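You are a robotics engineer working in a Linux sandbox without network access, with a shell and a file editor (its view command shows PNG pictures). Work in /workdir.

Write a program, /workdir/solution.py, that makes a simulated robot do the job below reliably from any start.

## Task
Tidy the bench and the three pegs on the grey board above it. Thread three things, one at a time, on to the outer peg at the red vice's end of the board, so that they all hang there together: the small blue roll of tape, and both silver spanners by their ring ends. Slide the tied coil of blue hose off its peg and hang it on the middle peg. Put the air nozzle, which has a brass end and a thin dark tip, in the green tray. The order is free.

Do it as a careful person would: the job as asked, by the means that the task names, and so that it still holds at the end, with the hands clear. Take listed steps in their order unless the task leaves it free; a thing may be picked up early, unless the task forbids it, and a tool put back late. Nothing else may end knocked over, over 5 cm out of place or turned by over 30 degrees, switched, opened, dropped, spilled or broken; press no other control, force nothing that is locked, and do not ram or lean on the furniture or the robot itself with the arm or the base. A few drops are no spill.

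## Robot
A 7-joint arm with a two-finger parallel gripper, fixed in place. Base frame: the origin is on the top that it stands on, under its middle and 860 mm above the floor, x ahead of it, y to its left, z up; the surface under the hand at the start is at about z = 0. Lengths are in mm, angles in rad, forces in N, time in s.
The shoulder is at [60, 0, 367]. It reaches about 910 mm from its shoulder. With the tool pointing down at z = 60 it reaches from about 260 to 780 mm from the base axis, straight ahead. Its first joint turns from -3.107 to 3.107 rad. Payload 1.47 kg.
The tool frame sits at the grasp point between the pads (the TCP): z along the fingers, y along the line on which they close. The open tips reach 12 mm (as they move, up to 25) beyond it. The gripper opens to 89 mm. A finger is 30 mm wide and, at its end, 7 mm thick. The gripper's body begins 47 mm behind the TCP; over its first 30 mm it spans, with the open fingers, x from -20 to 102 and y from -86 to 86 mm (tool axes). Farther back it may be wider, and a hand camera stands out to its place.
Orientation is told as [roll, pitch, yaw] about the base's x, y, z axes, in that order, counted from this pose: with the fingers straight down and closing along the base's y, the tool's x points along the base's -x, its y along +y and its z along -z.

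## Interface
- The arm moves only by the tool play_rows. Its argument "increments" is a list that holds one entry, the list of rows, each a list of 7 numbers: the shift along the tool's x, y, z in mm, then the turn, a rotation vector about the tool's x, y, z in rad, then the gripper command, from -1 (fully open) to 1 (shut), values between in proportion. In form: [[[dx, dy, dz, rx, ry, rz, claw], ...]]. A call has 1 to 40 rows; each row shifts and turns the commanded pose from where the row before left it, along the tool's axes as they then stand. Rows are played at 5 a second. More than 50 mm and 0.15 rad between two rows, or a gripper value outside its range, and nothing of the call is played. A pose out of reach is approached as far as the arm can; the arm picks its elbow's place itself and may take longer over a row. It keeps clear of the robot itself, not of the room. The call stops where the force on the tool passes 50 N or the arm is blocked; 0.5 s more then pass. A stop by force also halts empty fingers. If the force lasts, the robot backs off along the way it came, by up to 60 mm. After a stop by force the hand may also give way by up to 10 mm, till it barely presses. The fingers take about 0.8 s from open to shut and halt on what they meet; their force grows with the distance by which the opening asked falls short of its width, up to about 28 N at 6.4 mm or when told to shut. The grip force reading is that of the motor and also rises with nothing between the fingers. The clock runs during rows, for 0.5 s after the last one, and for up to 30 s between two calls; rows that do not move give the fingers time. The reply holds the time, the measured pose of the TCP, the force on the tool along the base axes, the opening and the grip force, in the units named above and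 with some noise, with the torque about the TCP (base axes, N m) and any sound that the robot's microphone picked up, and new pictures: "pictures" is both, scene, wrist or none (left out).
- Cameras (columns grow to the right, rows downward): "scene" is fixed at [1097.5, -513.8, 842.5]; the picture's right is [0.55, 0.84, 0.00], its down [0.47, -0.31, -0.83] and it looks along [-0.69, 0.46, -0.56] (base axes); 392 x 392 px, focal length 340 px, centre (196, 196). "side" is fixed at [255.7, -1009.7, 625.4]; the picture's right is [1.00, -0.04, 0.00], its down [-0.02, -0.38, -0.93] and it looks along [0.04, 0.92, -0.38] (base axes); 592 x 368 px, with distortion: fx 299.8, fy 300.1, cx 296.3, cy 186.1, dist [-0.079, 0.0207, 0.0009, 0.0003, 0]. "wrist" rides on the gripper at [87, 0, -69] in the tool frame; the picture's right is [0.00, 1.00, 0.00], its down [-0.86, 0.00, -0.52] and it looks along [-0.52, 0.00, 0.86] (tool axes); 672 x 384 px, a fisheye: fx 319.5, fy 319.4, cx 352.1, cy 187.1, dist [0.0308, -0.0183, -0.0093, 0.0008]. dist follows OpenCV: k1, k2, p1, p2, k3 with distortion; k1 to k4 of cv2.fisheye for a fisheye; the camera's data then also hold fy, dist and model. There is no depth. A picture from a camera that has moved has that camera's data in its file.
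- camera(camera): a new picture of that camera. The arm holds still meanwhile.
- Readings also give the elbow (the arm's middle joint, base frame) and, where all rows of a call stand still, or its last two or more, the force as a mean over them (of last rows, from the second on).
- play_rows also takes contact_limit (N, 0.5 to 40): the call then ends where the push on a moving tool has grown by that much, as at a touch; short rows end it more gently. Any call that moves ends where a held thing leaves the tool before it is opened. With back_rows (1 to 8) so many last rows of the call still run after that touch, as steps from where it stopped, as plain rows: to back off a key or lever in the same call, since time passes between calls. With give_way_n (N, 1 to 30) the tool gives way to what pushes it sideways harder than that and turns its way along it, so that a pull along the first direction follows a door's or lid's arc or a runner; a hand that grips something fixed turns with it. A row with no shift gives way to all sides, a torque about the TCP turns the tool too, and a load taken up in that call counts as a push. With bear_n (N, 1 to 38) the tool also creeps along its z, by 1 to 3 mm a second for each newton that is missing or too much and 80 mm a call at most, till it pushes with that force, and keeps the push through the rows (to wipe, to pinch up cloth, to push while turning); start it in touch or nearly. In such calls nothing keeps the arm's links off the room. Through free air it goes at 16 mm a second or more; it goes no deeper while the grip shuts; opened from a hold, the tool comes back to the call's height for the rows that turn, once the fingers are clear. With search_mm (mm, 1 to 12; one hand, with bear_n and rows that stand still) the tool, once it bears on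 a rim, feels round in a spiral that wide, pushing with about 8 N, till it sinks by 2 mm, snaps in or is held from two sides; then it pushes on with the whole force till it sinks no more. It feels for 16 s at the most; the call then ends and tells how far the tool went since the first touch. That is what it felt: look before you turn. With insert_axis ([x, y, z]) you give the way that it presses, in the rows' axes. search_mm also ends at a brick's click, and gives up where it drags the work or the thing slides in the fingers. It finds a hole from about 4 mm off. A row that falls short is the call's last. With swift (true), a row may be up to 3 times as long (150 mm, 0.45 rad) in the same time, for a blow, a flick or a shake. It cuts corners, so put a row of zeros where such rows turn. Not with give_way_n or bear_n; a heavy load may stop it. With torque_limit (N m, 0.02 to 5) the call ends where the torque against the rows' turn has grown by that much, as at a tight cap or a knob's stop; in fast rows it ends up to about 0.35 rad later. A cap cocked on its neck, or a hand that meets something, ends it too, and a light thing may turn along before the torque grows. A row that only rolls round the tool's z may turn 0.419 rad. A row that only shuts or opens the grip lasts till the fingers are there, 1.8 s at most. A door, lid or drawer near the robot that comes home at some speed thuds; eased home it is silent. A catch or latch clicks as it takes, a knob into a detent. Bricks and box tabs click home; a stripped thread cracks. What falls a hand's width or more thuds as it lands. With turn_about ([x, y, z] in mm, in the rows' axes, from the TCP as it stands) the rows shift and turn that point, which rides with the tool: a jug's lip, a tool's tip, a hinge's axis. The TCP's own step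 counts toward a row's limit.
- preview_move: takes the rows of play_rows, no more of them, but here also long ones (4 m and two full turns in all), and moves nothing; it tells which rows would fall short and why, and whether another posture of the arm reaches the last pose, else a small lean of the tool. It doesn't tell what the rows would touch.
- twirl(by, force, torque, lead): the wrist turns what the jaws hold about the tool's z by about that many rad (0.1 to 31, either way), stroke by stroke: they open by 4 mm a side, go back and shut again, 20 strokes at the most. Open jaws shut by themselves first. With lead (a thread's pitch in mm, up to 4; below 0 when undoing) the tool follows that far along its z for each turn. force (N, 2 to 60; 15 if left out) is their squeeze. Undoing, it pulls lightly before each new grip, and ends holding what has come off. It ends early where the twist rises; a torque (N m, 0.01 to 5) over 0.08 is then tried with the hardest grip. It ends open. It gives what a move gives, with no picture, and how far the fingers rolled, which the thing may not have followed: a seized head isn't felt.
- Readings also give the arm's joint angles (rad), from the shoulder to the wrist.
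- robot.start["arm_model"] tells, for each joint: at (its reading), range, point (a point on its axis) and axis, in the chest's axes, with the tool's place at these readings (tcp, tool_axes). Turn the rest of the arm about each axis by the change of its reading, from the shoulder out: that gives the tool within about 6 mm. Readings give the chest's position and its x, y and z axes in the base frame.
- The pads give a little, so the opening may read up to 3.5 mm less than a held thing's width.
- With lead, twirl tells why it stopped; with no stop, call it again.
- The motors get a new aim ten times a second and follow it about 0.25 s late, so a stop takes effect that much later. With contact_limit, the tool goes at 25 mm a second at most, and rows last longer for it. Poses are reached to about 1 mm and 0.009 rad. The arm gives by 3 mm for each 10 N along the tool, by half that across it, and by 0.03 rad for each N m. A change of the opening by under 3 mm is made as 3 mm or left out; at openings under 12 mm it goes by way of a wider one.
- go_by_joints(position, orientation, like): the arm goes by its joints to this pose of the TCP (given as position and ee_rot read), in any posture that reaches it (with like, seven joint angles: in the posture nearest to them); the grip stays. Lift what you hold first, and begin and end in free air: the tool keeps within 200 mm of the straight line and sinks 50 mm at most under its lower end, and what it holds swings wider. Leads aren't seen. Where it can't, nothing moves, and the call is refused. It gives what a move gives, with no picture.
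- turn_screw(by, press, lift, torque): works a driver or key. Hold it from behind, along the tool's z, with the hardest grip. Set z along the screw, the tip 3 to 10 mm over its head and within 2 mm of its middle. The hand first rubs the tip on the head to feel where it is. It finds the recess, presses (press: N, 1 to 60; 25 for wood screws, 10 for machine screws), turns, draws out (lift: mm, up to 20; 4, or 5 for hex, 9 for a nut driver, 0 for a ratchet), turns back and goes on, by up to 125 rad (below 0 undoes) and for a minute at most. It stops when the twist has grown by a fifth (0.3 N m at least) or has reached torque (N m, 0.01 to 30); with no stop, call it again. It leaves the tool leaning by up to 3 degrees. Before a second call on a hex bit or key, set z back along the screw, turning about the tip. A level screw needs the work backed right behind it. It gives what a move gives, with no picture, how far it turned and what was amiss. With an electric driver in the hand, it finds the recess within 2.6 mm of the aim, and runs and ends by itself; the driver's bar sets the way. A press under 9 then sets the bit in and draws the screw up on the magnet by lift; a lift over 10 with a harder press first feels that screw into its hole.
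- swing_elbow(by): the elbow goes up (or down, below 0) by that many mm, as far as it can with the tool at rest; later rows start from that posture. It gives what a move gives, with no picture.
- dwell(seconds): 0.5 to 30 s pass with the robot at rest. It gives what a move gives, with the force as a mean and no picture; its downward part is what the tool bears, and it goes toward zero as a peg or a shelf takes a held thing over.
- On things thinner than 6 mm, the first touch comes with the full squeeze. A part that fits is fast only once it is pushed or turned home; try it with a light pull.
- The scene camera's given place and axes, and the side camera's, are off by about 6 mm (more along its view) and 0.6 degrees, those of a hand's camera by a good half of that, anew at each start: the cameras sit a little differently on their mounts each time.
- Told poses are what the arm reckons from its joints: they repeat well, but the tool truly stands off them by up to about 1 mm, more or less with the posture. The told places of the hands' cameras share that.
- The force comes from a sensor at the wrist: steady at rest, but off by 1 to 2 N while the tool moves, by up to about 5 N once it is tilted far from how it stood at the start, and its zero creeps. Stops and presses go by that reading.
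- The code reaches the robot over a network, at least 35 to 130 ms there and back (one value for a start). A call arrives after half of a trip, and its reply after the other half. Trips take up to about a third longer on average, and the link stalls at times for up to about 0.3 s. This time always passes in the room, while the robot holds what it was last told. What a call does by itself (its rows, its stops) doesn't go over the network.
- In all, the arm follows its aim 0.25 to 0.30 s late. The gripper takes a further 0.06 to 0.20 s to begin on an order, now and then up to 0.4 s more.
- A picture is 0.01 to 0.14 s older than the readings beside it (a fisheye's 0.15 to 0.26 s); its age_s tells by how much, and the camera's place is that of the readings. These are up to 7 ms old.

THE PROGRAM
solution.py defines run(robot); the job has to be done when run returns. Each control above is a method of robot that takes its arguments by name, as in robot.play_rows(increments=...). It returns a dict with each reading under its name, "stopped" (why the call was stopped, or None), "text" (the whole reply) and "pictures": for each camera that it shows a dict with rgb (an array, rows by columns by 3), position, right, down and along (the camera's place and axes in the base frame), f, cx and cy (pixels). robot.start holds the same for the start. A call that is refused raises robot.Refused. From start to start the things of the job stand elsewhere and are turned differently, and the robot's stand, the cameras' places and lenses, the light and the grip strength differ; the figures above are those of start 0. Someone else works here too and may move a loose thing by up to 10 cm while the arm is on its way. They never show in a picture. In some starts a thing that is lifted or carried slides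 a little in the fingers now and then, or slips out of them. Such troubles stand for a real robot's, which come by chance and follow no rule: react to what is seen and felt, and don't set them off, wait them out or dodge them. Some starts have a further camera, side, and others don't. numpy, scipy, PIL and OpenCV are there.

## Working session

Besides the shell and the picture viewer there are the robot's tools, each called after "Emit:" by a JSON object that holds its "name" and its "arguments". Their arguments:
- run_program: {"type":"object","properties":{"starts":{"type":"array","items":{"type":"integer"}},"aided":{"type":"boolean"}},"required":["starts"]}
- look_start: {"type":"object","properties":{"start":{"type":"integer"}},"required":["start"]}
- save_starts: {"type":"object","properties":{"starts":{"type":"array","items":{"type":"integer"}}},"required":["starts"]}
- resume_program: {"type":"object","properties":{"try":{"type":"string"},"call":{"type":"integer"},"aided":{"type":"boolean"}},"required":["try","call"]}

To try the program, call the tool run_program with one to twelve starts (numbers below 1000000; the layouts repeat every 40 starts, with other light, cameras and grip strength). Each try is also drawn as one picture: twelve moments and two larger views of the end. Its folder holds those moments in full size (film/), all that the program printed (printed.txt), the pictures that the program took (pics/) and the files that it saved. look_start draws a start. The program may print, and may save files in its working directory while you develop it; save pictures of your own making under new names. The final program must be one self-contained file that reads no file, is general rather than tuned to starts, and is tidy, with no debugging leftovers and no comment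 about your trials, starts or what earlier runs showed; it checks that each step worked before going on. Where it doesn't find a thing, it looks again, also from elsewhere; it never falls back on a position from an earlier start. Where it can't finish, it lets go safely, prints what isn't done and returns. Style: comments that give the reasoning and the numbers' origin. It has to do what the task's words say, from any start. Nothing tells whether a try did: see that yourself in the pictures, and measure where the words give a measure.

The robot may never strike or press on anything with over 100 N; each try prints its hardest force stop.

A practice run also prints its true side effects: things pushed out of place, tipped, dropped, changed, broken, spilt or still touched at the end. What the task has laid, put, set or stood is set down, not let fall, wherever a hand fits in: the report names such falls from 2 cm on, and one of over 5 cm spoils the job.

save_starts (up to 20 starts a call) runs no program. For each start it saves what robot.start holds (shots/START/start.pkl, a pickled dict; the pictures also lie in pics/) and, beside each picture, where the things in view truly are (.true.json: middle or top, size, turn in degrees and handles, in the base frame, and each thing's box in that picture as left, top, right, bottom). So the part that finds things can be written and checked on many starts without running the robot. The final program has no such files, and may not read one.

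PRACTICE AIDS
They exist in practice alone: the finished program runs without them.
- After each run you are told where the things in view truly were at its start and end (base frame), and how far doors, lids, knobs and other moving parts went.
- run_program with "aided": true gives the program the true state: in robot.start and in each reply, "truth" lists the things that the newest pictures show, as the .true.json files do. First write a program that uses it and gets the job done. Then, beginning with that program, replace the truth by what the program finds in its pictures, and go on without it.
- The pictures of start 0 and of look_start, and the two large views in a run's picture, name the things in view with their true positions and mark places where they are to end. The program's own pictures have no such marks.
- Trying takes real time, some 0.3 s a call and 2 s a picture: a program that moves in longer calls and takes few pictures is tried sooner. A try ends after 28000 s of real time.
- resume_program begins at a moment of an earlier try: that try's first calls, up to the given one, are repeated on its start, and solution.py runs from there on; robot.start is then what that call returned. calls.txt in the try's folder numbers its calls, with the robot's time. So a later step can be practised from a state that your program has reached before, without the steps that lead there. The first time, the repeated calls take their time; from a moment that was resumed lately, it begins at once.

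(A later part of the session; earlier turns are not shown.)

```bash
cd /workdir; sed -n 330,610p src/80_job.py; cat dev/hook.py dev/mk.sh dev/v.py dev/common.py
```

```text
    def settle(self, path, sink=0.0):
        """Follows a path down till it touches, which is expected sink below its end; gives how much higher it was."""
        arm = self.arm
        if not (arm.follow(path[:-1] + [moved(path[-1], (9 - sink) * UP)], step=6, contact_limit=4)
                or arm.touch(-18 * UP, 1.5, 2.5)):
            raise Failed("nothing was felt where the bench should be")
        return arm.pose[0][2] - path[-1][0][2] + sink

    def holds(self):
        return bool(self.shape) and WIDTHS[self.shape][0] < self.arm.opening < WIDTHS[self.shape][1]

    def let_go(self, opening):
        super().let_go(opening)
        self.shape = self.held = None

    def check_grip(self):
        """Looks how the held thing sits in the fingers now; True if the picture showed it."""
        view = self.eye.look()
        if not self.holds():
            raise Failed(f"the {self.shape.name} has slipped out of the fingers")
        if self.shape is SPANNER:
            score, held = fit_ring(view, self.held)
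        else:
            score, frame = refine(view, self.shape, compose(view.pose, self.held), 16)
            held = compose(invert(view.pose), frame)
        sure = score > (SURE_OF_RING if self.shape is SPANNER else SURE[self.shape])
        if sure:
            self.held, self.arm.load = held, carried(self.shape, held)
        return sure

    def awkwardness(self, place):
        """The arm is most at ease about 450 mm from its shoulder."""
        return abs(np.linalg.norm((place - self.arm.model.shoulder)[:2]) - 450) / 100

    def drag(self, way):
        """Draws what the fingers have caught askew some way along the bench, toward open space."""
        start = self.arm.pose[0]
        place = min(self.bench.free_places(110), key=lambda p: np.linalg.norm(p - start) / 100 + self.awkwardness(p))
        self.arm.touch(90 * unit((place - start) * [1, 1, 0]) + UP, 5, 6)
        way.path = [moved(pose, self.arm.pose[0] - start) for pose in way.path]

    def pick(self, shape, usable):
        """Takes a thing up, if possible in a grip that usable(its frame in the tool's) accepts; True if so."""
        arm, room, verdicts = self.arm, self.room(low=True), {}

        def accept(way):
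            key = way.held[0].tobytes() + way.held[1].tobytes()
            if way.fit and key not in verdicts:
                verdicts[key] = usable(way.held)
            return not way.fit or verdicts[key]

        def plan(frame):
            arm.set_opening(OPEN)
            ways = ways_to_grip(shape, frame, self.board)
            return self.begin(self.choose(ways, room, self.clutter(frame), accept), room)

        way = self.come_to(shape, plan)
        # The fingertips move forward as they close; open, they touch the bench that much lower.
        sink = 1 - (tip_reach(np.mean(WIDTHS[shape])) - tip_reach(way.opening)) * way.path[-1][1][2, 2]
        if self.settle(way.path[2:], sink) > 11:  # it may lie on a rag or in the tray
            raise Failed(f"the fingers came down on something beside the {shape.name}")
        arm.follow([moved(arm.pose, max(sink, 1) * UP)])
        if not WIDTHS[shape][0] < arm.set_opening(0) < WIDTHS[shape][1]:
            if way.askew and WIDTHS[shape][1] <= arm.opening < way.opening - 5:
                self.drag(way)
            raise Failed(f"the fingers have not got the {shape.name} square between them")
        self.seen[shape].pop(0)
        self.shape, self.held, arm.load = shape, way.held, carried(shape, way.held)
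        arm.go(way.path[-2:0:-1], step=8, contact_limit=8)
        self.check_grip()
        arm.go(way.path[:1], step=15)
        return way.fit

    def set_down(self, way, leeway):
        """Lowers the held thing and lets it go, unless it meets something more than leeway too early."""
        if self.settle(way.path[2:]) > leeway:
            raise Failed(f"the {self.shape.name} met something before it was down")
        self.seen[self.shape].insert(0, (0.0, way.frame))
        self.let_go(way.opening)
        self.arm.go(way.path[-2::-1], step=15)

    def lay_aside(self):
        """Lays the held thing where there is room to grip it in any way."""
        shape, room = self.shape, self.room(low=True)
        frames = [(self.awkwardness(place), lying(place, yaw * DEG)) for yaw in range(0, 360, 45)
                  for place in sorted(self.bench.free_places(110), key=self.awkwardness)[:16]]
        way = self.begin(self.choose(ways_to_put(shape, self.held, frames, self.board), room, self.clutter()), room)
        self.arm.go(way.path[1:2], step=10, contact_limit=5)
        self.set_down(way, 35)  # it may have pivoted in the fingers, so that one end hangs low

    def take(self, shape, usable):
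        """Takes a thing up in a usable grip, by way of a free place if it lies too awkwardly for one."""
        if not self.pick(shape, usable):
            self.lay_aside()
            if not self.pick(shape, usable):
                raise Failed(f"the {shape.name} cannot be gripped as it has to be")

    def ways_into_tray(self, tray, held, clutter=None, enough=1):
        def room(centres, radii):
            return np.minimum(self.room(low=True)(centres, radii), tray_gaps(tray, centres) - radii)

        ways = ways_to_put(NOZZLE, held, places_in_tray(tray), self.board)
        return self.choose(ways, room, clutter, enough=enough), room

    def nozzle_in_tray(self):
        """Looks whether the nozzle lies in the tray, with both its ends inside the walls."""
        self.seen[NOZZLE] = []
        self.look_round(self.locate(TRAY)[0], lambda: self.seen[NOZZLE])
        tray = invert(self.locate(TRAY))
        ends = [placed(compose(tray, frame), [[-45, 0, 0], [45, 0, 0]]) for _, frame in self.seen[NOZZLE]]
        return any((tray_outline(end[:, 0], end[:, 1]) < 0).all() for end in ends)

    def tidy_nozzle(self):
        """One that has merely fallen into the tray is taken up and set down properly."""
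        if self.nozzle_laid and self.nozzle_in_tray():
            return
        self.nozzle_laid, tray = False, self.locate(TRAY)
        self.take(NOZZLE, lambda held: bool(self.ways_into_tray(tray, held)[0]))
        way = self.come_to(TRAY, lambda tray: self.begin(*self.ways_into_tray(tray, self.held, self.clutter(), 5)))
        self.check_grip()
        way.path[1:] = [compose(compose(pose, way.held), invert(self.held)) for pose in way.path[1:]]
        self.set_down(way, 12)  # on the tray's rim it would touch 27 mm early
        self.nozzle_laid = True
        if not self.nozzle_in_tray():
            raise Failed("the nozzle is not seen in the tray")


class Job(BenchWorker):
    """Threads things on to the peg, and sees the whole job through."""

    def __init__(self, robot):
        super().__init__(robot)
        self.peg = None                       # the index of the peg at the vice's end
        self.hung = dict.fromkeys(TO_HANG, 0)
        self.counted = True                   # whether the peg has been looked at since the hand was there

    def choose_peg(self):
        if self.bench.vice[1] is None:
            self.survey(lambda: self.bench.vice[1] is not None, 22 * DEG)
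        if self.bench.vice[1] is None:
            raise Missing("the red vice is not to be seen")
        peg = 2 if (self.bench.vice[1] - self.board.bends[1]) @ self.board.across > 0 else 0
        if peg == 0:  # the other one was measured when the board was found
            self.measure_peg(peg)
        self.peg = peg

    def ways_to_hang(self, shape, held, depth, enough=1):
        hand, bend = hand_spheres(WIDTHS[shape][1] + 10), self.board.bends[self.peg]
        ways = [Way(abs(roll) / 10, threading(hole_in(shape, held), bend, self.board.into, depth, roll * DEG), hand,
                    roll=roll * DEG, opening=WIDTHS[shape][1] + 14)
                for roll in ((0, 12, -12) if shape is SPANNER else (0, 25, -25, 60, -60))]
        return self.choose(ways, self.room(near=True), enough=enough)

    def thread(self, depth):
        """Leads the held thing on to the peg and lowers it till it rests there."""
        arm, shape, bend, into = self.arm, self.shape, self.board.bends[self.peg], self.board.into
        way = self.begin(self.ways_to_hang(shape, self.held, depth, 3), self.room(near=True))
        play = (RING_RADII if shape is SPANNER else TAPE_RADII)[0] - ROD_RADIUS
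        self.counted = False
        for _ in range(3):
            if not self.check_grip() and shape is SPANNER:
                raise Failed("the spanner's ring is not to be seen in the hand")
            hole = hole_in(shape, self.held)
            way.path[1:] = threading(hole, bend, into, depth, way.roll)[1:]
            arm.go(way.path[1:2], step=10, contact_limit=4)
            arm.follow(way.path[2:], step=2.5, angle=0.05, contact_limit=3)
            # Well past the bend, it may stop at what hangs there. It is round the rod if it cannot
            # sink by more than its play.
            if self.holds() and (compose(arm.pose, hole)[0] - bend) @ into > 10:
                if arm.touch(-(play + 6) * UP, 1.0, 2) and self.holds():
                    return
            if not self.holds():
                self.back_off()
                raise Failed(f"the {shape.name} has slipped out of the fingers")
            arm.retrace(way.path, step=4, angle=0.06, contact_limit=12)
        raise Failed(f"the {shape.name} does not go on to the peg")

    def look_at_peg(self):
        """Counts what hangs on the peg; a count other than the expected one has to show twice."""
        bend, into, counts = self.board.bends[self.peg], self.board.into, []
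        outer = np.sign(np.cross(into, UP) @ (bend - self.board.bends[1]))
        for aside in (42, -42, 34, -34):
            azimuth = bearing(into) + outer * aside * DEG
            if self.visit(camera_pose(bend + 30 * into - 210 * heading(azimuth), azimuth, 0)):
                view = self.eye.look()
                counts.append({SPANNER: spanners_hanging(view, bend, into), TAPE: tape_hanging(view, bend, into)})
                if counts[-1] == self.hung or counts[-1] in counts[:-1]:
                    self.hung = counts[-1]
                    break
        # What lies on the bench does not hang.
        self.hung = {shape: min(n, max(0, TO_HANG[shape] - len(self.seen[shape]))) for shape, n in self.hung.items()}
        self.counted = True

    def hang(self, shape, wanted):
        """Sees to it that so many things of that shape hang on the peg."""
        if self.peg is None:
            self.choose_peg()
        if not self.counted:
            self.look_at_peg()
        if self.hung[shape] >= wanted:
            return
        # Each thing goes 4 mm before the last; the first stays clear of the peg's flange, and the tape
        # goes no deeper than keeps the peg's tip out of the palm.
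        back = ROD_LENGTH - 13 - sum(n * (other.thickness + 4) for other, n in self.hung.items())
        depth = min(back - shape.thickness / 2, 34 if shape is TAPE else ROD_LENGTH)
        self.take(shape, lambda held: bool(self.ways_to_hang(shape, held, depth)))
        self.thread(depth)
        self.let_go(self.way.opening)
        self.hung[shape] += 1
        self.back_off()
        self.arm.retrace(self.way.path, step=10)
        self.look_at_peg()
        if self.hung[shape] < wanted:
            raise Failed(f"the {shape.name} is not seen on the peg")

    def recover(self):
        """After a failed step: backs out into free air, lays down what is held, looks for what has fallen."""
        arm, way = self.arm, self.way
        arm.rest()
        fallen, place = None if self.holds() else self.shape, arm.pose[0]
        if way and not fallen:
            self.blocked.append(way.path[-1])
        if not self.holds() and arm.claw > 0.99:
            self.let_go(way.opening if way else OPEN)
        if way:
            arm.retrace(way.path, step=8, contact_limit=15)
            self.way = None
        if self.holds():
            self.lay_aside()
        if fallen:
            known, self.lost_at[fallen] = len(self.seen[fallen]), place
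            self.look_round(place, lambda: len(self.seen[fallen]) > known)

    def attempt(self, step, *arguments):
        """Tries a step, again after a failure; gives None, or why it could not be done."""
        patience = 18
        while patience > 0:
            try:
                if self.way or self.shape:
                    self.recover()
                step(*arguments)
                self.way = None
                return None
            except Missing as failure:
                return str(failure)
            except (Failed, self.arm.robot.Refused) as failure:
                reason = str(failure)
                patience -= 1 if self.shape and not self.holds() else 3  # a slip is only bad luck
        return reason

    def work(self):
        """Does each step, then goes over them again, as each looks first whether it is done and still holds."""
        no_board = self.attempt(self.find_board)
        steps = {"the coil on the middle peg": (self.move_coil,), "the nozzle in the tray": (self.tidy_nozzle,),
                 "a spanner on the peg": (self.hang, SPANNER, 1), "both spanners on the peg": (self.hang, SPANNER, 2),
                 "the tape on the peg": (self.hang, TAPE, 1)}
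        for _ in range(2):
            undone = {}
            for goal, (step, *arguments) in steps.items():
                if step == self.tidy_nozzle and not any(self.seen.values()):
                    self.attempt(self.survey, lambda: len(self.seen[SPANNER]) > 1 and all(self.seen.values()))
                undone[goal] = step != self.tidy_nozzle and no_board or self.attempt(step, *arguments)
            self.counted = self.peg is None
        self.attempt(lambda: None)  # backs out and lays down, should the last step have failed
        for goal, reason in undone.items():
            if reason:
                print(f"Not done: {goal} ({reason})")


def run(robot):
    Job(robot).work()


# ---- DEV HOOKS
import pickle, sys, time, traceback
np.set_printoptions(suppress=True, precision=1, linewidth=200)
_views=[]; _stack=[]; _J=[None]
def _say(*a): print('%6.1f'%(_J[0].arm.reading.get('time',0) if _J[0] else 0),' '*len(_stack),*a,flush=True)
def _short(x):
    if isinstance(x,Shape): return x.name
    if isinstance(x,Way): return 'Way(%.1f end=%s z=%s n=%d)'%(x.cost,x.path[-1][0],np.round(x.path[-1][1][:,2]*100),len(x.path))
    if isinstance(x,tuple) and len(x)==2 and isinstance(x[1],np.ndarray) and x[1].shape==(3,3): return '%s/%.0f'%(x[0],bearing(x[1][:,0])/DEG)
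    if isinstance(x,(tuple,list)): return '['+' '.join(_short(y) for y in x[:3])+']'
    if callable(x) or isinstance(x,(View,dict)) or hasattr(x,'__next__'): return ''
    if isinstance(x,float): return '%.2f'%x
    return str(x)
def _wrap(cls,name,args=True,pre=False):
    f=getattr(cls,name) if cls else globals()[name]
    def g(*a,**k):
        s=name+'('+(' '.join(_short(x) for x in a[1 if cls else 0:]) if args else '')+')'
        if pre: _say('>',s)
        _stack.append(name); t=time.process_time()
        try: r=f(*a,**k)
        except Exception as e:
            _stack.pop(); _say('!',s,repr(e)); raise
        _stack.pop(); t=time.process_time()-t
        if not pre or r is not None: _say(s,'=',_short(r),'cpu%.0f'%t if t>3 else '')
        return r
    setattr(cls,name,g) if cls else globals().__setitem__(name,g)
_look=Eye.look
def look(self):
    v=_look(self); _views.append(dict(tag='/'.join(_stack),picture=v.picture,pose=v.pose,opening=v.opening,mount=self.mount,cast=self.cast,held=_J[0].held,truth=self.arm.reading.get('truth'),time=self.arm.reading['time'],board=_J[0].board and (_J[0].board.bends.copy(),_J[0].board.into))); return v
Eye.look=look
_play=Arm.play
def play(self,rows,**o):
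    r=_play(self,rows,**o)
    if r: _say('stop:',r[:70],'F',self.force,'at',self.pose[0])
    return r
Arm.play=play
_swing=Arm.swing
def swing(self,goal):
    a=self.joints
    try: return _swing(self,goal)
    finally:
        if np.abs(self.joints-goal).max()>0.25: _say('SWING from',a.round(2).tolist(),'to',goal.round(2).tolist(),'got',self.joints.round(2).tolist(),self.pose[0])
Arm.swing=swing
_init=Job.__init__
def init(self,robot): _J[0]=self; _init(self,robot)
Job.__init__=init
for n in 'find_board measure_peg move_coil survey pick tidy_nozzle hang lay_aside recover thread choose_peg'.split():
    if hasattr(Job,n): _wrap(Job,n,pre=True)
for n in 'spot settle look_at_coil nozzle_in_tray drag'.split(): _wrap(Job,n)
for n in 'begin'.split(): _wrap(Job,n,False)
for n in 'fit_ring spanners_hanging tape_hanging'.split():
    if n in globals(): _wrap(None,n,False)
_fit=fit_pegs
def fit_pegs(*a):
    r=_fit(*a); _say('pegs',r[0].tolist() and np.round(r[0],1).tolist(),'%.1f'%(bearing(r[1])/DEG),'mount',r[2][:3],np.round(r[2][3:]/DEG,2).tolist(),[np.round(m,1).tolist() for m in r[3]]); return r
_cg=Job.check_grip
def check_grip(self):
    h=self.held; r=_cg(self); _say('grip',self.shape.name,r,'w',self.arm.opening,'moved',self.held[0]-h[0],turn_between(h[1],self.held[1])/DEG); return r
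Job.check_grip=check_grip
_lr=Job.look_round
def look_round(self,*a):
    _lr(self,*a); _say('round',a[0],{k.name:['%.2f '%s+_short(f) for s,f in v] for k,v in self.seen.items()})
Job.look_round=look_round
_sv=Job.survey
def survey(self,*a):
    _sv(self,*a); _say('seen',{k.name:['%.2f '%s+_short(f) for s,f in v] for k,v in self.seen.items()},'vice',self.bench.vice)
Job.survey=survey
import builtins,io
_out=io.StringIO()
def print(*a,**k): builtins.print(*a,file=_out)
_run=run
def run(robot):
    try: _run(robot)
    except Exception: print('CRASH',traceback.format_exc()[-900:])
    finally:
        pickle.dump(_views,open('views.pkl','wb')); _say('END views',len(_views),'cpu %.0f'%time.process_time())
        open('log.txt','w').write(_out.getvalue())
        L=_out.getvalue().splitlines()
        builtins.print('\n'.join(l[:170] for l in L if 'CRASH' in l or (' ! ' in l and not any(l[l.index('Fail') if 'Fail' in l else 0:]==m[m.index('Fail') if 'Fail' in m else 0:] and l[:6]==m[:6] for m in L[:L.index(l)])) or 'END' in l or 'ot done' in l)[-900:])
cd /workdir; if [ "$1" = final ]; then cat src/*.py > solution.py; else cat src/*.py dev/hook.py > solution.py; fi; python3 -m py_compile solution.py && wc -l solution.py
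exec(open('/workdir/dev/common.py').read())
def views(run):
    out=[]
    for d in pickle.load(open(glob.glob(f'/workdir/runs/{run}/views.pkl')[0],'rb')):
        v=View(d['picture'],d['pose'],d['opening'],d['mount'],d['cast']); v.d=d; v.tag=d['tag']; out.append(v)
    return out
def label(im,t):
    im=np.ascontiguousarray(np.clip(im,0,255).astype(np.uint8)); cv2.putText(im,t,(4,16),0,0.55,(255,255,0),1); return im
if __name__=='__main__' and sys.argv[0].endswith('v.py'):
    V=views(sys.argv[1])
    if len(sys.argv)==2: print(' '.join('%d:%s@%.0f'%(i,v.tag.split('/')[-1],v.d['time']) for i,v in enumerate(V)))
    else: save('/workdir/dev/a.png',[label(V[int(i)].rgb*1.2,i+' '+V[int(i)].tag) for i in sys.argv[4:]],int(sys.argv[2]),float(sys.argv[3]))
import glob,pickle,json,sys,os,time
for f in sorted(glob.glob('/workdir/src/*.py')): exec(compile(open(f).read(),f,'exec'))
np.set_printoptions(suppress=True,precision=2,linewidth=170)
def pose_of(r): return np.array(r['position'],float),Rotation.from_euler('xyz',r['ee_rot']).as_matrix()@TOOL_AT_ZERO
def start(s): return pickle.load(open(f'/workdir/shots/{s}/start.pkl','rb'))
def truth(s):
    T={}
    for f in glob.glob(f'/workdir/shots/{s%40}/pics/*.true.json'):
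        for t in json.load(open(f))['things']: T[(t['name'],tuple(t.get('centre',t.get('top'))))]=t
    out={}
    for k,t in sorted(T.items()): out.setdefault(k[0],[]).append(t)
    return out
def dataset():
    for f in sorted(glob.glob('/workdir/runs/00[56]*/data.pkl')):
        s=int(f.split('start')[1].split('/')[0]); tr,d=pickle.load(open(f,'rb'))
        cast=colour_cast(*d[0][1:4])
        yield s,[(tag,View(p,pose,op,np.zeros(6),cast)) for tag,p,pose,op,q in d]
def save(name,ims,cols,sc=1):
    ims=[np.clip(i,0,255).astype(np.uint8) for i in ims]; ims=[i if i.ndim==3 else np.dstack([i]*3) for i in ims]
    if sc!=1: ims=[cv2.resize(i,None,fx=sc,fy=sc,interpolation=cv2.INTER_AREA if sc<1 else cv2.INTER_CUBIC) for i in ims]
    h=max(i.shape[0] for i in ims); w=max(i.shape[1] for i in ims)
    ims=[cv2.copyMakeBorder(i,0,h-i.shape[0]+2,0,w-i.shape[1]+2,0) for i in ims]
    while len(ims)%cols: ims.append(np.zeros_like(ims[0]))
    cv2.imwrite(name,np.vstack([np.hstack(ims[i:i+cols]) for i in range(0,len(ims),cols)])[:,:,::-1])
```

```bash
cd /workdir; ls runs; cat runs/013_start28/log.txt | cut -c1-230 | sed -n 1,200p
```

```text
003_start33
004_start23
005_start34
006_start11
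006_start17
006_start20
006_start26
006_start27
006_start28
006_start29
006_start39
006_start4
006_start7
006_start8
006_start9
007_start33
008_start17
008_start27
008_start33
008_start34
009_start34
010_start34
011_start34
012_start34
013_start11
013_start17
013_start20
013_start28
013_start34
013_start39
   0.0  > find_board()
  23.1   pegs [[262.0, 551.3, 462.1], [421.2, 548.9, 460.8]] 89.2 mount [ 0. -0.  0.] [0.0, 0.0, -0.0] [[1.4, 1.6], [1.2, 2.1]]
  23.1   > measure_peg(2 [ ])
  49.5    pegs [[257.1, 550.9, 459.7], [417.3, 550.1, 459.8]] 89.7 mount [-2.6 -4.6 -1.3] [0.27, -0.03, -0.56] [[0.4, 0.6, 0.2, 0.6, 0.8, 5.6, 0.1], [0.4, 0.1, 0.5, 0.7, 0.2, 0.7, 0.5]]
  49.5  > move_coil()
  61.4    SWING from [0.92, -0.04, -0.63, 1.8, 1.23, 0.42, -1.34] to [2.03, -0.02, -0.66, 2.86, -0.2, -1.28, 0.05] got [1.27, -0.02, -0.12, 2.65, 0.08, -0.94, -0.22] [296.4 480.3 443.9]
  78.1   look_at_coil() = 0 
  83.8   begin() = Way(0.0 end=[312.  465.6 379.9] z=[  1. 100.   0.] n=8) 
 111.3   stop: stopped in row 9: the force on the tool changed by as much as was aske F [-1.7 -1.1  0.7] at [309.3 578.9 379.8]
 120.6   look_at_coil() = 1 
 120.6  > survey()
 172.6  seen {'spanner': ['0.88 [467.9  98.1   0. ]/-174', '0.71 [171.5 161.7   0. ]/-99'], 'tape': ['0.88 [295.3  21.1   0. ]/0'], 'nozzle': ['0.95 [350.2 469.7   0. ]/177'], 'tray': ['0.89 [537.8 -61.5   0. ]/52']} vice (np.floa
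 172.6  > tidy_nozzle()
 172.6   > pick(nozzle )
 185.0    begin() = Way(3.0 end=[369.4 468.6  30.4] z=[-50.   3. -87.] n=3) 
 186.6    spot( nozzle [350.2 469.7   0. ]/177) = [351.9 470.6   0. ]/177 
 200.0    spot( nozzle [351.9 470.6   0. ]/177) = [343.1 471.3   0. ]/177 
 206.2     stop: stopped in row 9: the force on the tool changed by as much as was aske F [-0.3  0.5  0. ] at [362.7 470.   28.5]
 206.2    settle([[362.3 470.3  30.4]/-3] 1.74) = -0.17 
 212.7    grip nozzle False w 11.5 moved [0. 0. 0.] [0. 0. 0.]
 216.8   pick(nozzle ) = True 
 220.1   begin() = Way(0.0 end=[539.  -80.7  33.4] z=[ -3.  50. -87.] n=3) 
 220.9   spot( tray [537.8 -61.5   0. ]/52) = [537.8 -63.4   0. ]/52 
 232.2   spot( tray [537.8 -63.4   0. ]/52) = [537.5 -62.4   0. ]/52 
 233.7   grip nozzle False w 11.5 moved [0. 0. 0.] [0. 0. 0.]
 238.9    stop: stopped in row 7: the force on the tool changed by as much as was aske F [0.2 0.1 0.1] at [538.7 -80.9  34.7]
 238.9   settle([[538.8 -81.6  33.4]/-86]) = 1.29 
 251.9    round [537.5 -62.4   0. ] {'spanner': ['0.88 [467.9  98.1   0. ]/-174', '0.71 [171.5 161.7   0. ]/-99'], 'tape': ['0.88 [296.6  21.8   0. ]/0'], 'nozzle': ['0.90 [540.1 -68.1   0. ]/92'], 'tray': ['0.85 [537.5 -62.4   0.
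 251.9   nozzle_in_tray() = True cpu3
 251.9  > hang(spanner 1)
 251.9   > choose_peg()
 251.9   > pick(spanner )
 267.4    begin() = Way(0.0 end=[448.   95.9  26.2] z=[   0.    0. -100.] n=3) 
 268.2    spot( spanner [467.9  98.1   0. ]/-174) = [468.6  93.7   0. ]/-174 
 280.9    spot( spanner [468.6  93.7   0. ]/-174) = [470.4  94.2   0. ]/-174 
 287.8     stop: stopped in row 8: the force on the tool changed by as much as was aske F [ 0.5 -0.2  0.9] at [451.4  92.6  24.8]
 287.8    settle([[450.5  92.2  26.2]/-174] 1.50) = 0.07 
 294.1    fit_ring() = [0.81 [-17.9  -1.6  26.5]/0] 
 294.1    grip spanner True w 13.3 moved [ 2.1 -1.6  0.3] [ 0. -1.  0.]
 297.9   pick(spanner ) = True cpu4
 297.9   > thread(52.50)
 307.6    begin() = Way(0.0 end=[419.  580.9 403.8] z=[  1. 100.  -2.] n=6) 
 308.4    fit_ring() = [0.79 [-18.4  -2.6  26.2]/0] 
 308.4    grip spanner True w 13.3 moved [-0.5 -1.  -0.3] [0. 1. 0.]
 323.9    stop: stopped in row 7: the force on the tool changed by as much as was aske F [-0.9 -1.2  0.6] at [419.1 581.5 400.2]
 335.8   spanners_hanging() = 1 
 335.8   tape_hanging() = 0 
 335.8  > hang(spanner 2)
 335.8   > pick(spanner )
 349.1    begin() = Way(7.8 end=[176.3 140.   30.4] z=[-38. -33. -87.] n=3) 
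 350.0    spot( spanner [171.5 161.7   0. ]/-99) = [174.1 158.6   0. ]/-98 
 362.5    spot( spanner [174.1 158.6   0. ]/-98) = [175.2 158.    0. ]/-99 
 368.9     stop: stopped in row 8: the force on the tool changed by as much as was aske F [0.6 0.5 0.7] at [180.3 137.8  25.1]
 368.9    settle([[179.9 136.3  30.4]/-139] 5.13) = -0.12 
 371.1   ! pick(spanner ) Failed('the fingers have not got the spanner square between them')
 371.1  ! hang(spanner 2) Failed('the fingers have not got the spanner square between them')
 371.1  > recover()
 385.8  > hang(spanner 2)
 385.8   > pick(spanner )
 390.1    begin() = Way(8.9 end=[181.6 171.4  29.3] z=[-20. -17. -97.] n=5) 
 390.9    spot( spanner [175.2 158.    0. ]/-99) = [175.4 170.6   0. ]/-112 
 395.6    begin() = Way(8.9 end=[184.7 182.1  29.3] z=[-23. -12. -97.] n=5) 
 396.4    spot( spanner [175.4 170.6   0. ]/-112) = [175.2 170.4   0. ]/-112 
 408.8    spot( spanner [175.2 170.4   0. ]/-112) = [176.2 170.7   0. ]/-111 
 418.4     stop: stopped in row 8: the force on the tool changed by as much as was aske F [0.2 0.9 0.9] at [184.5 183.5  23.8]
 418.4    settle([[255.2 184.1  41.3]/-151 [185.2 182.4  41.3]/-151 [185.2 182.4  29.3]/-151] 5.61) = 0.15 
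 420.7    stop: stopped in row 1: the force on the tool passed its limit at 76 N (the  F [ 0.4 -1.   5.1] at [185.4 183.6  33. ]
 420.7   ! pick(spanner ) Failed('the fingers have not got the spanner square between them')
 420.7  ! hang(spanner 2) Failed('the fingers have not got the spanner square between them')
 420.7  > recover()
 438.7  > hang(spanner 2)
 438.7   > pick(spanner )
 444.0    begin() = Way(5.3 end=[192.8 213.3  29.3] z=[ -9. -24. -97.] n=3) 
 444.8    spot( spanner [176.2 170.7   0. ]/-111) = [172.2 184.3   0. ]/-121 
 452.6    begin() = Way(9.2 end=[178.6 168.6  27.3] z=[-79. -28. -54.] n=3) 
 453.4    spot( spanner [172.2 184.3   0. ]/-121) = [171.7 183.5   0. ]/-120 
 467.0    spot( spanner [171.7 183.5   0. ]/-120) = None 
 488.9    round [171.7 183.5   0. ] {'spanner': ['0.66 [168.4 187.    0. ]/-120'], 'tape': ['0.90 [295.1  21.    0. ]/0'], 'nozzle': ['0.90 [540.1 -68.1   0. ]/92'], 'tray': ['0.85 [537.5 -62.4   0. ]/52']}
 505.8    begin() = Way(7.9 end=[178.1 199.2  29.3] z=[-20. -17. -97.] n=5) 
 506.6    spot( spanner [168.4 187.    0. ]/-120) = [169.  187.3   0. ]/-121 
 520.3    spot( spanner [169.  187.3   0. ]/-121) = [168.  185.4   0. ]/-121 
 529.5     stop: stopped in row 8: the force on the tool changed by as much as was aske F [-0.3  0.3  0.8] at [178.3 197.9  26.7]
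 529.5    settle([[247.9 196.5  41.3]/39 [177.9 197.3  41.3]/39 [177.9 197.3  29.3]/39] 2.58) = 0.02 
 531.8    stop: stopped in row 1: the force on the tool passed its limit at 50 N (the  F [0.4 0.5 0.4] at [179.7 198.8  33.1]
 531.8   ! pick(spanner ) Failed('the fingers have not got the spanner square between them')
 531.8  ! hang(spanner 2) Failed('the fingers have not got the spanner square between them')
 531.8  > recover()
 550.8  > hang(spanner 2)
 550.8   > pick(spanner )
 556.1    begin() = Way(7.7 end=[189.7 225.3  29.3] z=[ -5. -25. -97.] n=3) 
 557.0    spot( spanner [168.  185.4   0. ]/-121) = None 
 568.4    round [168.  185.4   0. ] {'spanner': ['0.62 [159.7 199.4   0. ]/-125'], 'tape': ['0.90 [294.9  21.    0. ]/0'], 'nozzle': ['0.90 [540.1 -68.1   0. ]/92'], 'tray': ['0.85 [537.5 -62.4   0. ]/52']}
 584.8    begin() = Way(8.7 end=[181.4 238.2  29.3] z=[  2. -26. -97.] n=3) 
 585.6    spot( spanner [159.7 199.4   0. ]/-125) = [163.  197.8   0. ]/-125 
 597.6    spot( spanner [163.  197.8   0. ]/-125) = [162.5 197.9   0. ]/-126 
 604.4     stop: stopped in row 8: the force on the tool changed by as much as was aske F [0.3 0.1 1.1] at [184.4 236.9  23.6]
 604.4    settle([[184.8 236.3  29.3]/-86] 5.61) = -0.05 
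 606.9   ! pick(spanner ) Failed('the fingers have not got the spanner square between them')
 606.9  ! hang(spanner 2) Failed('the fingers have not got the spanner square between them')
 606.9  > recover()
 621.5  > hang(spanner 2)
 621.5   > pick(spanner )
 626.6    begin() = Way(5.6 end=[171.6 210.7  29.3] z=[-15. -21. -97.] n=5) 
 627.5    spot( spanner [162.5 197.9   0. ]/-126) = [139.1 192.7   0. ]/-117 
 644.3    begin() = Way(9.8 end=[146.4 177.3  27.3] z=[-77. -33. -54.] n=5) 
 645.1    spot( spanner [139.1 192.7   0. ]/-117) = [138.5 193.    0. ]/-118 
 658.4    spot( spanner [138.5 193.    0. ]/-118) = [138.7 192.4   0. ]/-118 
 668.6     stop: stopped in row 7: the force on the tool changed by as much as was aske F [-0.6  0.6 -0.3] at [146.5 177.   23.9]
 668.6    settle([[215.6 177.1  39.3]/-158 [145.6 176.9  39.3]/-158 [145.6 176.9  27.3]/-158] 3.60) = 0.18 
 671.3   ! pick(spanner ) Failed('the fingers have not got the spanner square between them')
 671.3  ! hang(spanner 2) Failed('the fingers have not got the spanner square between them')
 671.3  > recover()
 690.8  > hang(spanner 2)
 690.8   > pick(spanner )
 700.1    begin() = Way(9.4 end=[152.7 235.2  30.4] z=[ 10. -49. -87.] n=3) 
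 700.9    spot( spanner [138.7 192.4   0. ]/-118) = [151.6 173.    0. ]/-121 
 708.2    begin() = Way(6.0 end=[175.1 212.2  29.3] z=[-13. -22. -97.] n=5) 
 709.0    spot( spanner [151.6 173.    0. ]/-121) = [150.4 171.3   0. ]/-121 
 721.6    spot( spanner [150.4 171.3   0. ]/-121) = [151.3 171.    0. ]/-121 
 730.5     stop: stopped in row 8: the force on the tool changed by as much as was aske F [ 0.2 -0.3  1. ] at [175.7 211.1  27.9]
 730.5    settle([[244.8 210.6  41.3]/-121 [174.8 210.2  41.3]/-121 [174.8 210.2  29.3]/-121] 1.48) = 0.13 
 732.7   ! pick(spanner ) Failed('the fingers have not got the spanner square between them')
 732.7  ! hang(spanner 2) Failed('the fingers have not got the spanner square between them')
 732.7  > recover()
 738.4  ! recover() Failed('the arm fell short of its aim')
 738.4  > recover()
 754.3  > hang(tape 1)
 754.3   > pick(tape )
 767.9    begin() = Way(0.0 end=[294.9  21.   22.2] z=[   0.    0. -100.] n=3) 
 768.7    spot( tape [294.9  21.    0. ]/0) = [295.9  21.6   0. ]/0 
 779.8    spot( tape [295.9  21.6   0. ]/0) = [295.7  21.2   0. ]/0 
 785.5     stop: stopped in row 8: the force on the tool changed by as much as was aske F [-0.5 -0.7  0.9] at [296.1  20.8  14.9]
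 785.5    settle([[295.7  21.2  22.2]/20] 7.74) = 0.42 
 792.4    grip tape True w 60.1 moved [-0.6 -2.4  0. ] [0. 0. 0.]
 795.9   pick(tape ) = True 
 795.9   > thread(34)
 804.7    begin() = Way(0.0 end=[419.8 571.4 460.4] z=[  1. 100.   0.] n=6) 
 805.5    grip tape True w 60.1 moved [1.5 0.1 0. ] [-0. -0. -0.]
 819.9    stop: stopped in row 17: the force on the tool changed by as much as was ask F [-2.3 -1.8  0.8] at [419.5 571.6 445.5]
 829.5   spanners_hanging() = 1 
 829.5   tape_hanging() = 1 
 829.5  > move_coil()
 841.5   look_at_coil() = 1 
 841.5  > tidy_nozzle()
 853.7    round [537.5 -62.4   0. ] {'spanner': ['0.73 [151.3 171.    0. ]/-121', '0.59 [128.6 140.7   0. ]/-125'], 'tape': [], 'nozzle': ['0.88 [540.3 -68.6   0. ]/92'], 'tray': ['0.85 [537.5 -62.4   0. ]/52']}
 853.7   nozzle_in_tray() = True cpu3
 853.7  > hang(spanner 1)
 867.5   spanners_hanging() = 1 
 867.5   tape_hanging() = 1 
 867.5   > pick(spanner )
 874.7    begin() = Way(10.2 end=[149.9 142.3  27.3] z=[-79. -27. -54.] n=5) 
 875.5    spot( spanner [151.3 171.    0. ]/-121) = [149.8 170.4   0. ]/-122 
 889.3    spot( spanner [149.8 170.4   0. ]/-122) = [149.8 169.    0. ]/-123 
 899.6     stop: stopped in row 8: the force on the tool changed by as much as was aske F [-0.9  0.5 -0.3] at [148.3 141.5  23.5]
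 899.6    settle([[217.5 139.3  39.3]/-163 [147.5 140.4  39.3]/-163 [147.5 140.4  27.3]/-163] 3.60) = -0.22 
 902.3   ! pick(spanner ) Failed('the fingers have not got the spanner square between them')
 902.3  ! hang(spanner 1) Failed('the fingers have not got the spanner square between them')
 902.3  > recover()
 921.7  > hang(spanner 1)
 921.7   > pick(spanner )
 925.7    begin() = Way(10.8 end=[186.5 205.1  29.4] z=[-68. -21. -71.] n=5) 
 926.5    spot( spanner [149.8 169.    0. ]/-123) = [159.  151.9   0. ]/-126 
 940.4    begin() = Way(8.7 end=[172.2 162.6  30.4] z=[-42. -28. -87.] n=5) 
 941.2    spot( spanner [159.  151.9   0. ]/-126) = [156.3 155.9   0. ]/-127 
 955.9    spot( spanner [156.3 155.9   0. ]/-127) = [155.5 154.6   0. ]/-128 
 964.9     stop: stopped in row 8: the force on the tool changed by as much as was aske F [-0.2 -0.2 -0.2] at [170.1 165.5  28. ]
 964.9    settle([[239.  163.5  42.4]/32 [169.  164.9  42.4]/32 [169.  164.9  30.4]/32] 2.41) = 0.06 
 974.3    fit_ring() = [0.56 [12.8 -4.2 29. ]/180] 
 974.3    grip spanner False w 13.9 moved [0. 0. 0.] [0. 0. 0.]
 978.8   pick(spanner ) = False cpu6
 978.8   > lay_aside()
 983.3    begin() = Way(0.0 end=[492.2 172.2  30.4] z=[-35. -35. -87.] n=3) 
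 999.5     stop: stopped in row 7: the force on the tool changed by as much as was aske F [ 0.1 -0.1  0. ] at [492.6 172.3  31.1]
 999.5    settle([[492.2 172.2  30.4]/45]) = 0.75 
1006.0   > pick(spanner )
1021.1     SWING from [0.24, -0.13, 0.1, 2.11, 0.09, 1.04, -0.48] to [0.42, -0.02, -0.04, 2.07, -0.06, 1.22, 2.75] got [0.14, -0.02, 0.23, 2.06, -0.05, 1.22, 2.75] [465.9 145.5 318.1]
1021.1    begin() = Way(0.0 end=[465.9 145.9  26.2] z=[   0.    0. -100.] n=3) 
1022.0    spot( spanner [480. 160.   0.]/-135) = [481.4 157.9   0. ]/-129 
1034.5    spot( spanner [481.4 157.9   0. ]/-129) = [482.5 159.5   0. ]/-129 
1040.8     stop: stopped in row 8: the force on the tool changed by as much as was aske F [-0.2 -0.7  0.3] at [470.7 144.7  25. ]
1040.8    settle([[469.9 143.9  26.2]/-129] 1.50) = 0.27 
1047.3    fit_ring() = [0.83 [-18.8  -1.6  26.2]/0] 
1047.3    grip spanner True w 13.3 moved [ 1.2 -1.6  0. ] [0. 0. 0.]
1051.1   pick(spanner ) = True cpu4
1051.1   > thread(29.50)
1060.8    begin() = Way(0.0 end=[418.9 557.9 404.2] z=[  1. 100.   0.] n=6) 
1061.6    fit_ring() = [0.76 [-18.9  -2.4  25.9]/0] 
1061.6    grip spanner True w 13.3 moved [-0.1 -0.8 -0.3] [0. 1. 0.]
1075.0    stop: stopped in row 8: the force on the tool changed by as much as was aske F [-1.9 -1.8  0.6] at [420.2 558.3 400.2]
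1091.6   spanners_hanging() = 2 
1091.6   tape_hanging() = 0 
1109.5   spanners_hanging() = 2 
1109.5   tape_hanging() = 0 
1109.5  > hang(spanner 2)
1109.5   > pick(spanner )
1124.7    begin() = Way(10.6 end=[142.4 136.9  27.3] z=[-81. -22. -54.] n=5) 
1125.5    spot( spanner [128.6 140.7   0. ]/-125) = None 
1184.2    round [128.6 140.7   0. ] {'spanner': [], 'tape': [], 'nozzle': ['0.88 [541.8 -69.9   0. ]/92'], 'tray': ['0.85 [537.5 -62.4   0. ]/52']}
1184.2    > survey( 0)
1341.2    seen {'spanner': [], 'tape': [], 'nozzle': ['0.89 [538.6 -70.3   0. ]/93'], 'tray': ['0.85 [537.5 -62.4   0. ]/52']} vice (np.float64(47680.0), array([709.7, 611.3,   3. ]))
```

```bash
cd /workdir; sed -n 200,260p runs/013_start28/log.txt | cut -c1-200; python3 dev/v.py 013_start28; ls runs/013_start28 runs/013_start28/film
```

```text
1341.2    seen {'spanner': [], 'tape': [], 'nozzle': ['0.89 [538.6 -70.3   0. ]/93'], 'tray': ['0.85 [537.5 -62.4   0. ]/52']} vice (np.float64(47680.0), array([709.7, 611.3,   3. ]))
1341.2    > survey( 0.38)
1449.1     SWING from [1.16, -0.15, -1.41, 2.15, -0.24, 0.46, -0.06] to [0.3, -0.0, -2.26, 2.07, -0.0, 0.54, 0.0] got [0.05, 0.0, -2.01, 2.08, 0.01, 0.54, -0.0] [-157.9 -536.4  387.2]
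1498.5    seen {'spanner': [], 'tape': [], 'nozzle': ['0.89 [538.6 -70.3   0. ]/93'], 'tray': ['0.85 [537.5 -62.4   0. ]/52']} vice (np.float64(47680.0), array([709.7, 611.3,   3. ]))
1498.5   ! pick(spanner ) Missing('no spanner is to be seen on the bench')
1498.5  ! hang(spanner 2) Missing('no spanner is to be seen on the bench')
1498.5  > hang(tape 1)
1498.5   > pick(tape )
1556.9    round [295.9  21.6   0. ] {'spanner': [], 'tape': [], 'nozzle': ['0.89 [538.6 -70.3   0. ]/93'], 'tray': ['0.85 [537.5 -62.4   0. ]/52']}
1556.9    > survey( 0)
1654.1    seen {'spanner': [], 'tape': [], 'nozzle': ['0.89 [538.6 -70.3   0. ]/93'], 'tray': ['0.85 [537.8 -61.6   0. ]/52']} vice (np.float64(47680.0), array([709.7, 611.3,   3. ]))
1654.1    > survey( 0.38)
1689.0     SWING from [0.96, 0.86, 1.76, 1.98, -1.19, 1.02, 0.73] to [0.04, 1.37, 2.6, 2.29, -1.25, 1.49, 0.74] got [-0.34, 1.16, 2.59, 2.33, -0.98, 1.14, 0.59] [  4.7 389.1 576.1]
1848.0    seen {'spanner': [], 'tape': [], 'nozzle': ['0.89 [538.6 -70.3   0. ]/93'], 'tray': ['0.85 [537.8 -61.6   0. ]/52']} vice (np.float64(47680.0), array([709.7, 611.3,   3. ]))
1848.0   ! pick(tape ) Missing('no tape is to be seen on the bench')
1848.0  ! hang(tape 1) Missing('no tape is to be seen on the bench')
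Not done: both spanners on the peg (no spanner is to be seen on the bench)
Not done: the tape on the peg (no tape is to be seen on the bench)
1848.0  END views 137 cpu 407
0:find_board@1 1:find_board@14 2:find_board@18 3:find_board@23 4:measure_peg@32 5:measure_peg@36 6:measure_peg@41 7:measure_peg@46 8:measure_peg@50 9:look_at_coil@74 10:look_at_coil@78 11:move_coil@104 12:look_at_coil@117 13:look_at_coil@121 14:survey@131 15:survey@140 16:survey@149 17:survey@156 18:survey@164 19:survey@173 20:pick@187 21:pick@200 22:pick@213 23:tidy_nozzle@221 24:tidy_nozzle@232 25:tidy_nozzle@234 26:nozzle_in_tray@252 27:pick@268 28:pick@281 29:pick@294 30:thread@308 31:hang@336 32:pick@350 33:pick@362 34:pick@391 35:pick@396 36:pick@409 37:pick@445 38:pick@453 39:pick@467 40:pick@489 41:pick@507 42:pick@520 43:pick@557 44:pick@568 45:pick@586 46:pick@598 47:pick@628 48:pick@645 49:pick@658 50:pick@701 51:pick@709 52:pick@722 53:pick@769 54:pick@780 55:pick@792 56:thread@806 57:hang@830 58:look_at_coil@838 59:look_at_coil@842 60:nozzle_in_tray@854 61:hang@868 62:pick@876 63:pick@889 64:pick@926 65:pick@941 66:pick@956 67:pick@974 68:pick@1022 69:pick@1034 70:pick@1047 71:thread@1062 72:hang@1092 73:hang@1110 74:pick@1126 75:pick@1144 76:pick@1161 77:pick@1184 78:survey@1203 79:survey@1212 80:survey@1220 81:survey@1227 82:survey@1236 83:survey@1245 84:survey@1257 85:survey@1266 86:survey@1290 87:survey@1302 88:survey@1308 89:survey@1318 90:survey@1326 91:survey@1335 92:survey@1341 93:survey@1358 94:survey@1367 95:survey@1374 96:survey@1381 97:survey@1389 98:survey@1398 99:survey@1410 100:survey@1416 101:survey@1426 102:survey@1433 103:survey@1451 104:survey@1458 105:survey@1471 106:survey@1480 107:survey@1488 108:survey@1498 109:pick@1519 110:pick@1540 111:pick@1557 112:survey@1570 113:survey@1580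 114:survey@1589 115:survey@1598 116:survey@1607 117:survey@1622 118:survey@1632 119:survey@1640 120:survey@1654 121:survey@1694 122:survey@1706 123:survey@1715 124:survey@1723 125:survey@1732 126:survey@1740 127:survey@1751 128:survey@1757 129:survey@1767 130:survey@1774 131:survey@1797 132:survey@1806 133:survey@1816 134:survey@1831 135:survey@1839 136:survey@1848
runs/013_start28:
calls.txt
film
film.png
log.txt
pics
printed.txt
solution.py
views.pkl

runs/013_start28/film:
00_0s.png
01_46s.png
02_101s.png
03_146s.png
04_245s.png
05_408s.png
06_658s.png
07_859s.png
08_1060s.png
09_1242s.png
10_1532s.png
11_1848s.png
```

```bash
cd /workdir; python3 dev/v.py 013_start28 3 0.8 32 33 34 36 42 46 52 66 72; grep -n "" runs/013_start28/calls.txt | sed -n 1,3p; awk '$0 ~ /36[89]\.|37[01]\.|41[89]\.|420\./' runs/013_start28/calls.txt | cut -c1-400 | head -20
```

```text
1:1 0.9 s play_rows
2:2 2.5 s play_rows
3:3 3.8 s go_by_joints
200 368.9 s play_rows
201 369.7 s play_rows
202 371.1 s play_rows
203 371.9 s play_rows
216 418.4 s play_rows
217 419.2 s play_rows
218 420.7 s play_rows
```

View /workdir/dev/a.png

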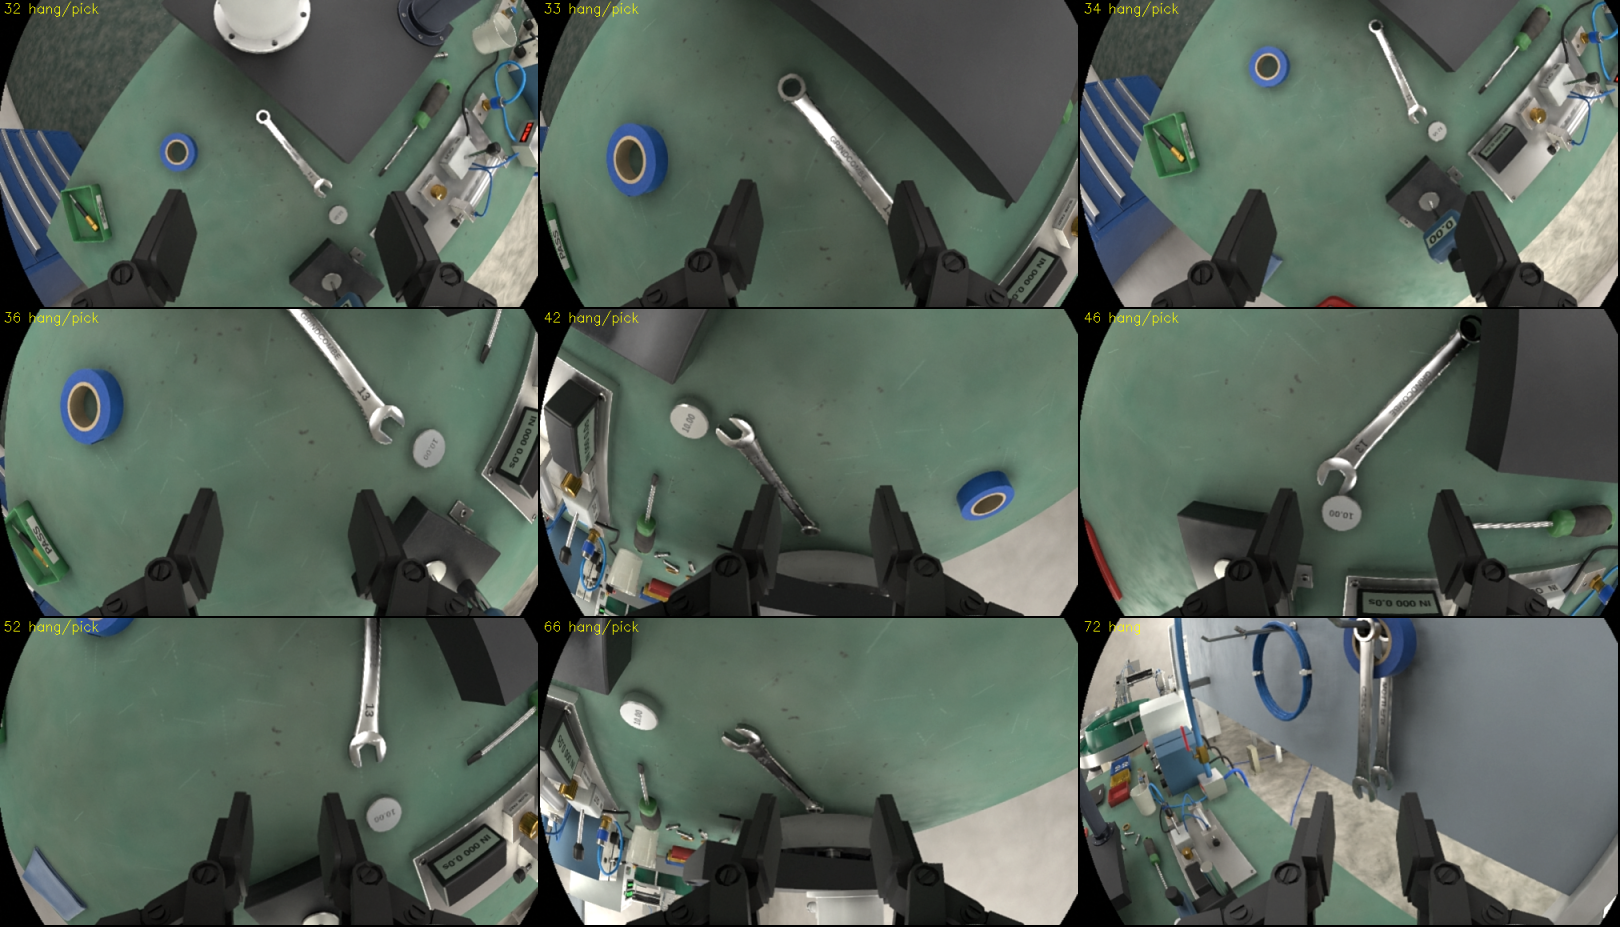

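```bash
cd /workdir; grep -n -v "spot(\|stop:" runs/013_start11/log.txt | cut -c1-250 | sed -n 20,75p; python3 dev/v.py 013_start11 | tr ' ' '\n' | tail -22 | tr '\n' ' '
```

```text
28: 220.2   settle([[  27.2 -633.9   29.3]/-27]) = 4.80 
29: 232.3    round [  29.6 -633.4    0. ] {'spanner': ['0.90 [  68.  -517.2    0. ]/166', '0.79 [ 135.4 -172.6    0. ]/103'], 'tape': ['0.87 [  36.  -242.6    0. ]/0'], 'nozzle': ['0.88 [  33.2 -636.9    0. ]/-27'], 'tray': ['0.86 [  29.6 -633.4    0
30: 232.3   nozzle_in_tray() = True cpu3
31: 232.3  > hang(spanner 1)
32: 232.3   > choose_peg()
33: 232.3   > pick(spanner )
34: 244.9    begin() = Way(0.0 end=[  48.6 -512.3   26.2] z=[   0.    0. -100.] n=3) 
38: 264.3    settle([[  47.2 -512.9   26.2]/165] 1.50) = 1.17 
39: 270.4    fit_ring() = [0.75 [-19.7  -2.8  25.5]/0] 
40: 270.4    grip spanner True w 13.2 moved [ 0.3 -2.8 -0.7] [0. 2. 0.]
41: 274.0   pick(spanner ) = True cpu3
42: 274.0   > thread(52.50)
43: 282.4    begin() = Way(0.0 end=[ 581.5 -421.   406.7] z=[100.  -1.   3.] n=6) 
44: 283.2    fit_ring() = [0.76 [-19.4  -2.6  25.2]/0] 
45: 283.2    grip spanner True w 13.2 moved [ 0.3  0.2 -0.3] [0. 1. 0.]
47: 315.1   spanners_hanging() = 1 
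48: 315.1   tape_hanging() = 0 
49: 315.1  > hang(spanner 2)
50: 315.1   > pick(spanner )
51: 329.1    begin() = Way(1.4 end=[ 131.  -153.9   29.3] z=[ -6.  25. -97.] n=5) 
55: 352.2    settle([[ 127.1 -220.9   41.3]/104 [ 126.4 -150.9   41.3]/104 [ 126.4 -150.9   29.3]/104] 1.48) = -0.17 
56: 361.1    fit_ring() = [0.81 [-26.8  -2.   22.2]/0] 
57: 361.1    grip spanner True w 13.2 moved [-0.6 -2.  -1.1] [0. 2. 0.]
58: 364.8   pick(spanner ) = True cpu6
59: 364.8   > thread(39.50)
60: 374.3    begin() = Way(0.0 end=[ 565.7 -420.   407. ] z=[96. -1. 29.] n=6) 
61: 375.1    fit_ring() = [0.73 [-26.4  -2.6  22.3]/0] 
62: 375.1    grip spanner True w 13.2 moved [ 0.4 -0.6  0.1] [0. 0. 0.]
64: 379.1   ! thread(39.50) Failed('the spanner has slipped out of the fingers')
65: 379.1  ! hang(spanner 2) Failed('the spanner has slipped out of the fingers')
66: 379.1  > recover()
67: 393.1   round [ 485.2 -419.7  438.4] {'spanner': ['0.59 [ 539.4 -573.8    0. ]/-86'], 'tape': ['0.87 [  36.  -242.6    0. ]/0'], 'nozzle': ['0.88 [  33.2 -636.9    0. ]/-27'], 'tray': ['0.86 [  29.6 -633.4    0. ]/18']}
68: 393.1  > hang(spanner 2)
69: 406.8   spanners_hanging() = 1 
70: 406.8   tape_hanging() = 0 
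71: 406.8   > pick(spanner )
72: 407.6    ! begin() Failed('the arm has no way there')
73: 407.6   ! pick(spanner ) Failed('the arm has no way there')
74: 407.6  ! hang(spanner 2) Failed('the arm has no way there')
75: 407.6  > hang(spanner 2)
76: 407.6   > pick(spanner )
77: 410.0    ! begin() Failed('the arm has no way there')
78: 410.0   ! pick(spanner ) Failed('the arm has no way there')
79: 410.0  ! hang(spanner 2) Failed('the arm has no way there')
80: 410.0  > hang(spanner 2)
81: 410.0   > pick(spanner )
82: 412.2    ! begin() Failed('the arm has no way there')
83: 412.2   ! pick(spanner ) Failed('the arm has no way there')
84: 412.2  ! hang(spanner 2) Failed('the arm has no way there')
85: 412.2  > hang(spanner 2)
86: 412.2   > pick(spanner )
87: 414.4    ! begin() Failed('the arm has no way there')
88: 414.4   ! pick(spanner ) Failed('the arm has no way there')
89: 414.4  ! hang(spanner 2) Failed('the arm has no way there')
90: 414.4  > hang(spanner 2)
91: 414.4   > pick(spanner )
25:tidy_nozzle@215 26:nozzle_in_tray@232 27:pick@246 28:pick@258 29:pick@270 30:thread@283 31:hang@315 32:pick@330 33:pick@342 34:pick@361 35:thread@375 36:recover@393 37:hang@407 38:pick@431 39:pick@443 40:pick@455 41:thread@465 42:hang@489 43:look_at_coil@500 44:look_at_coil@504 45:nozzle_in_tray@516 46:hang@530 
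```

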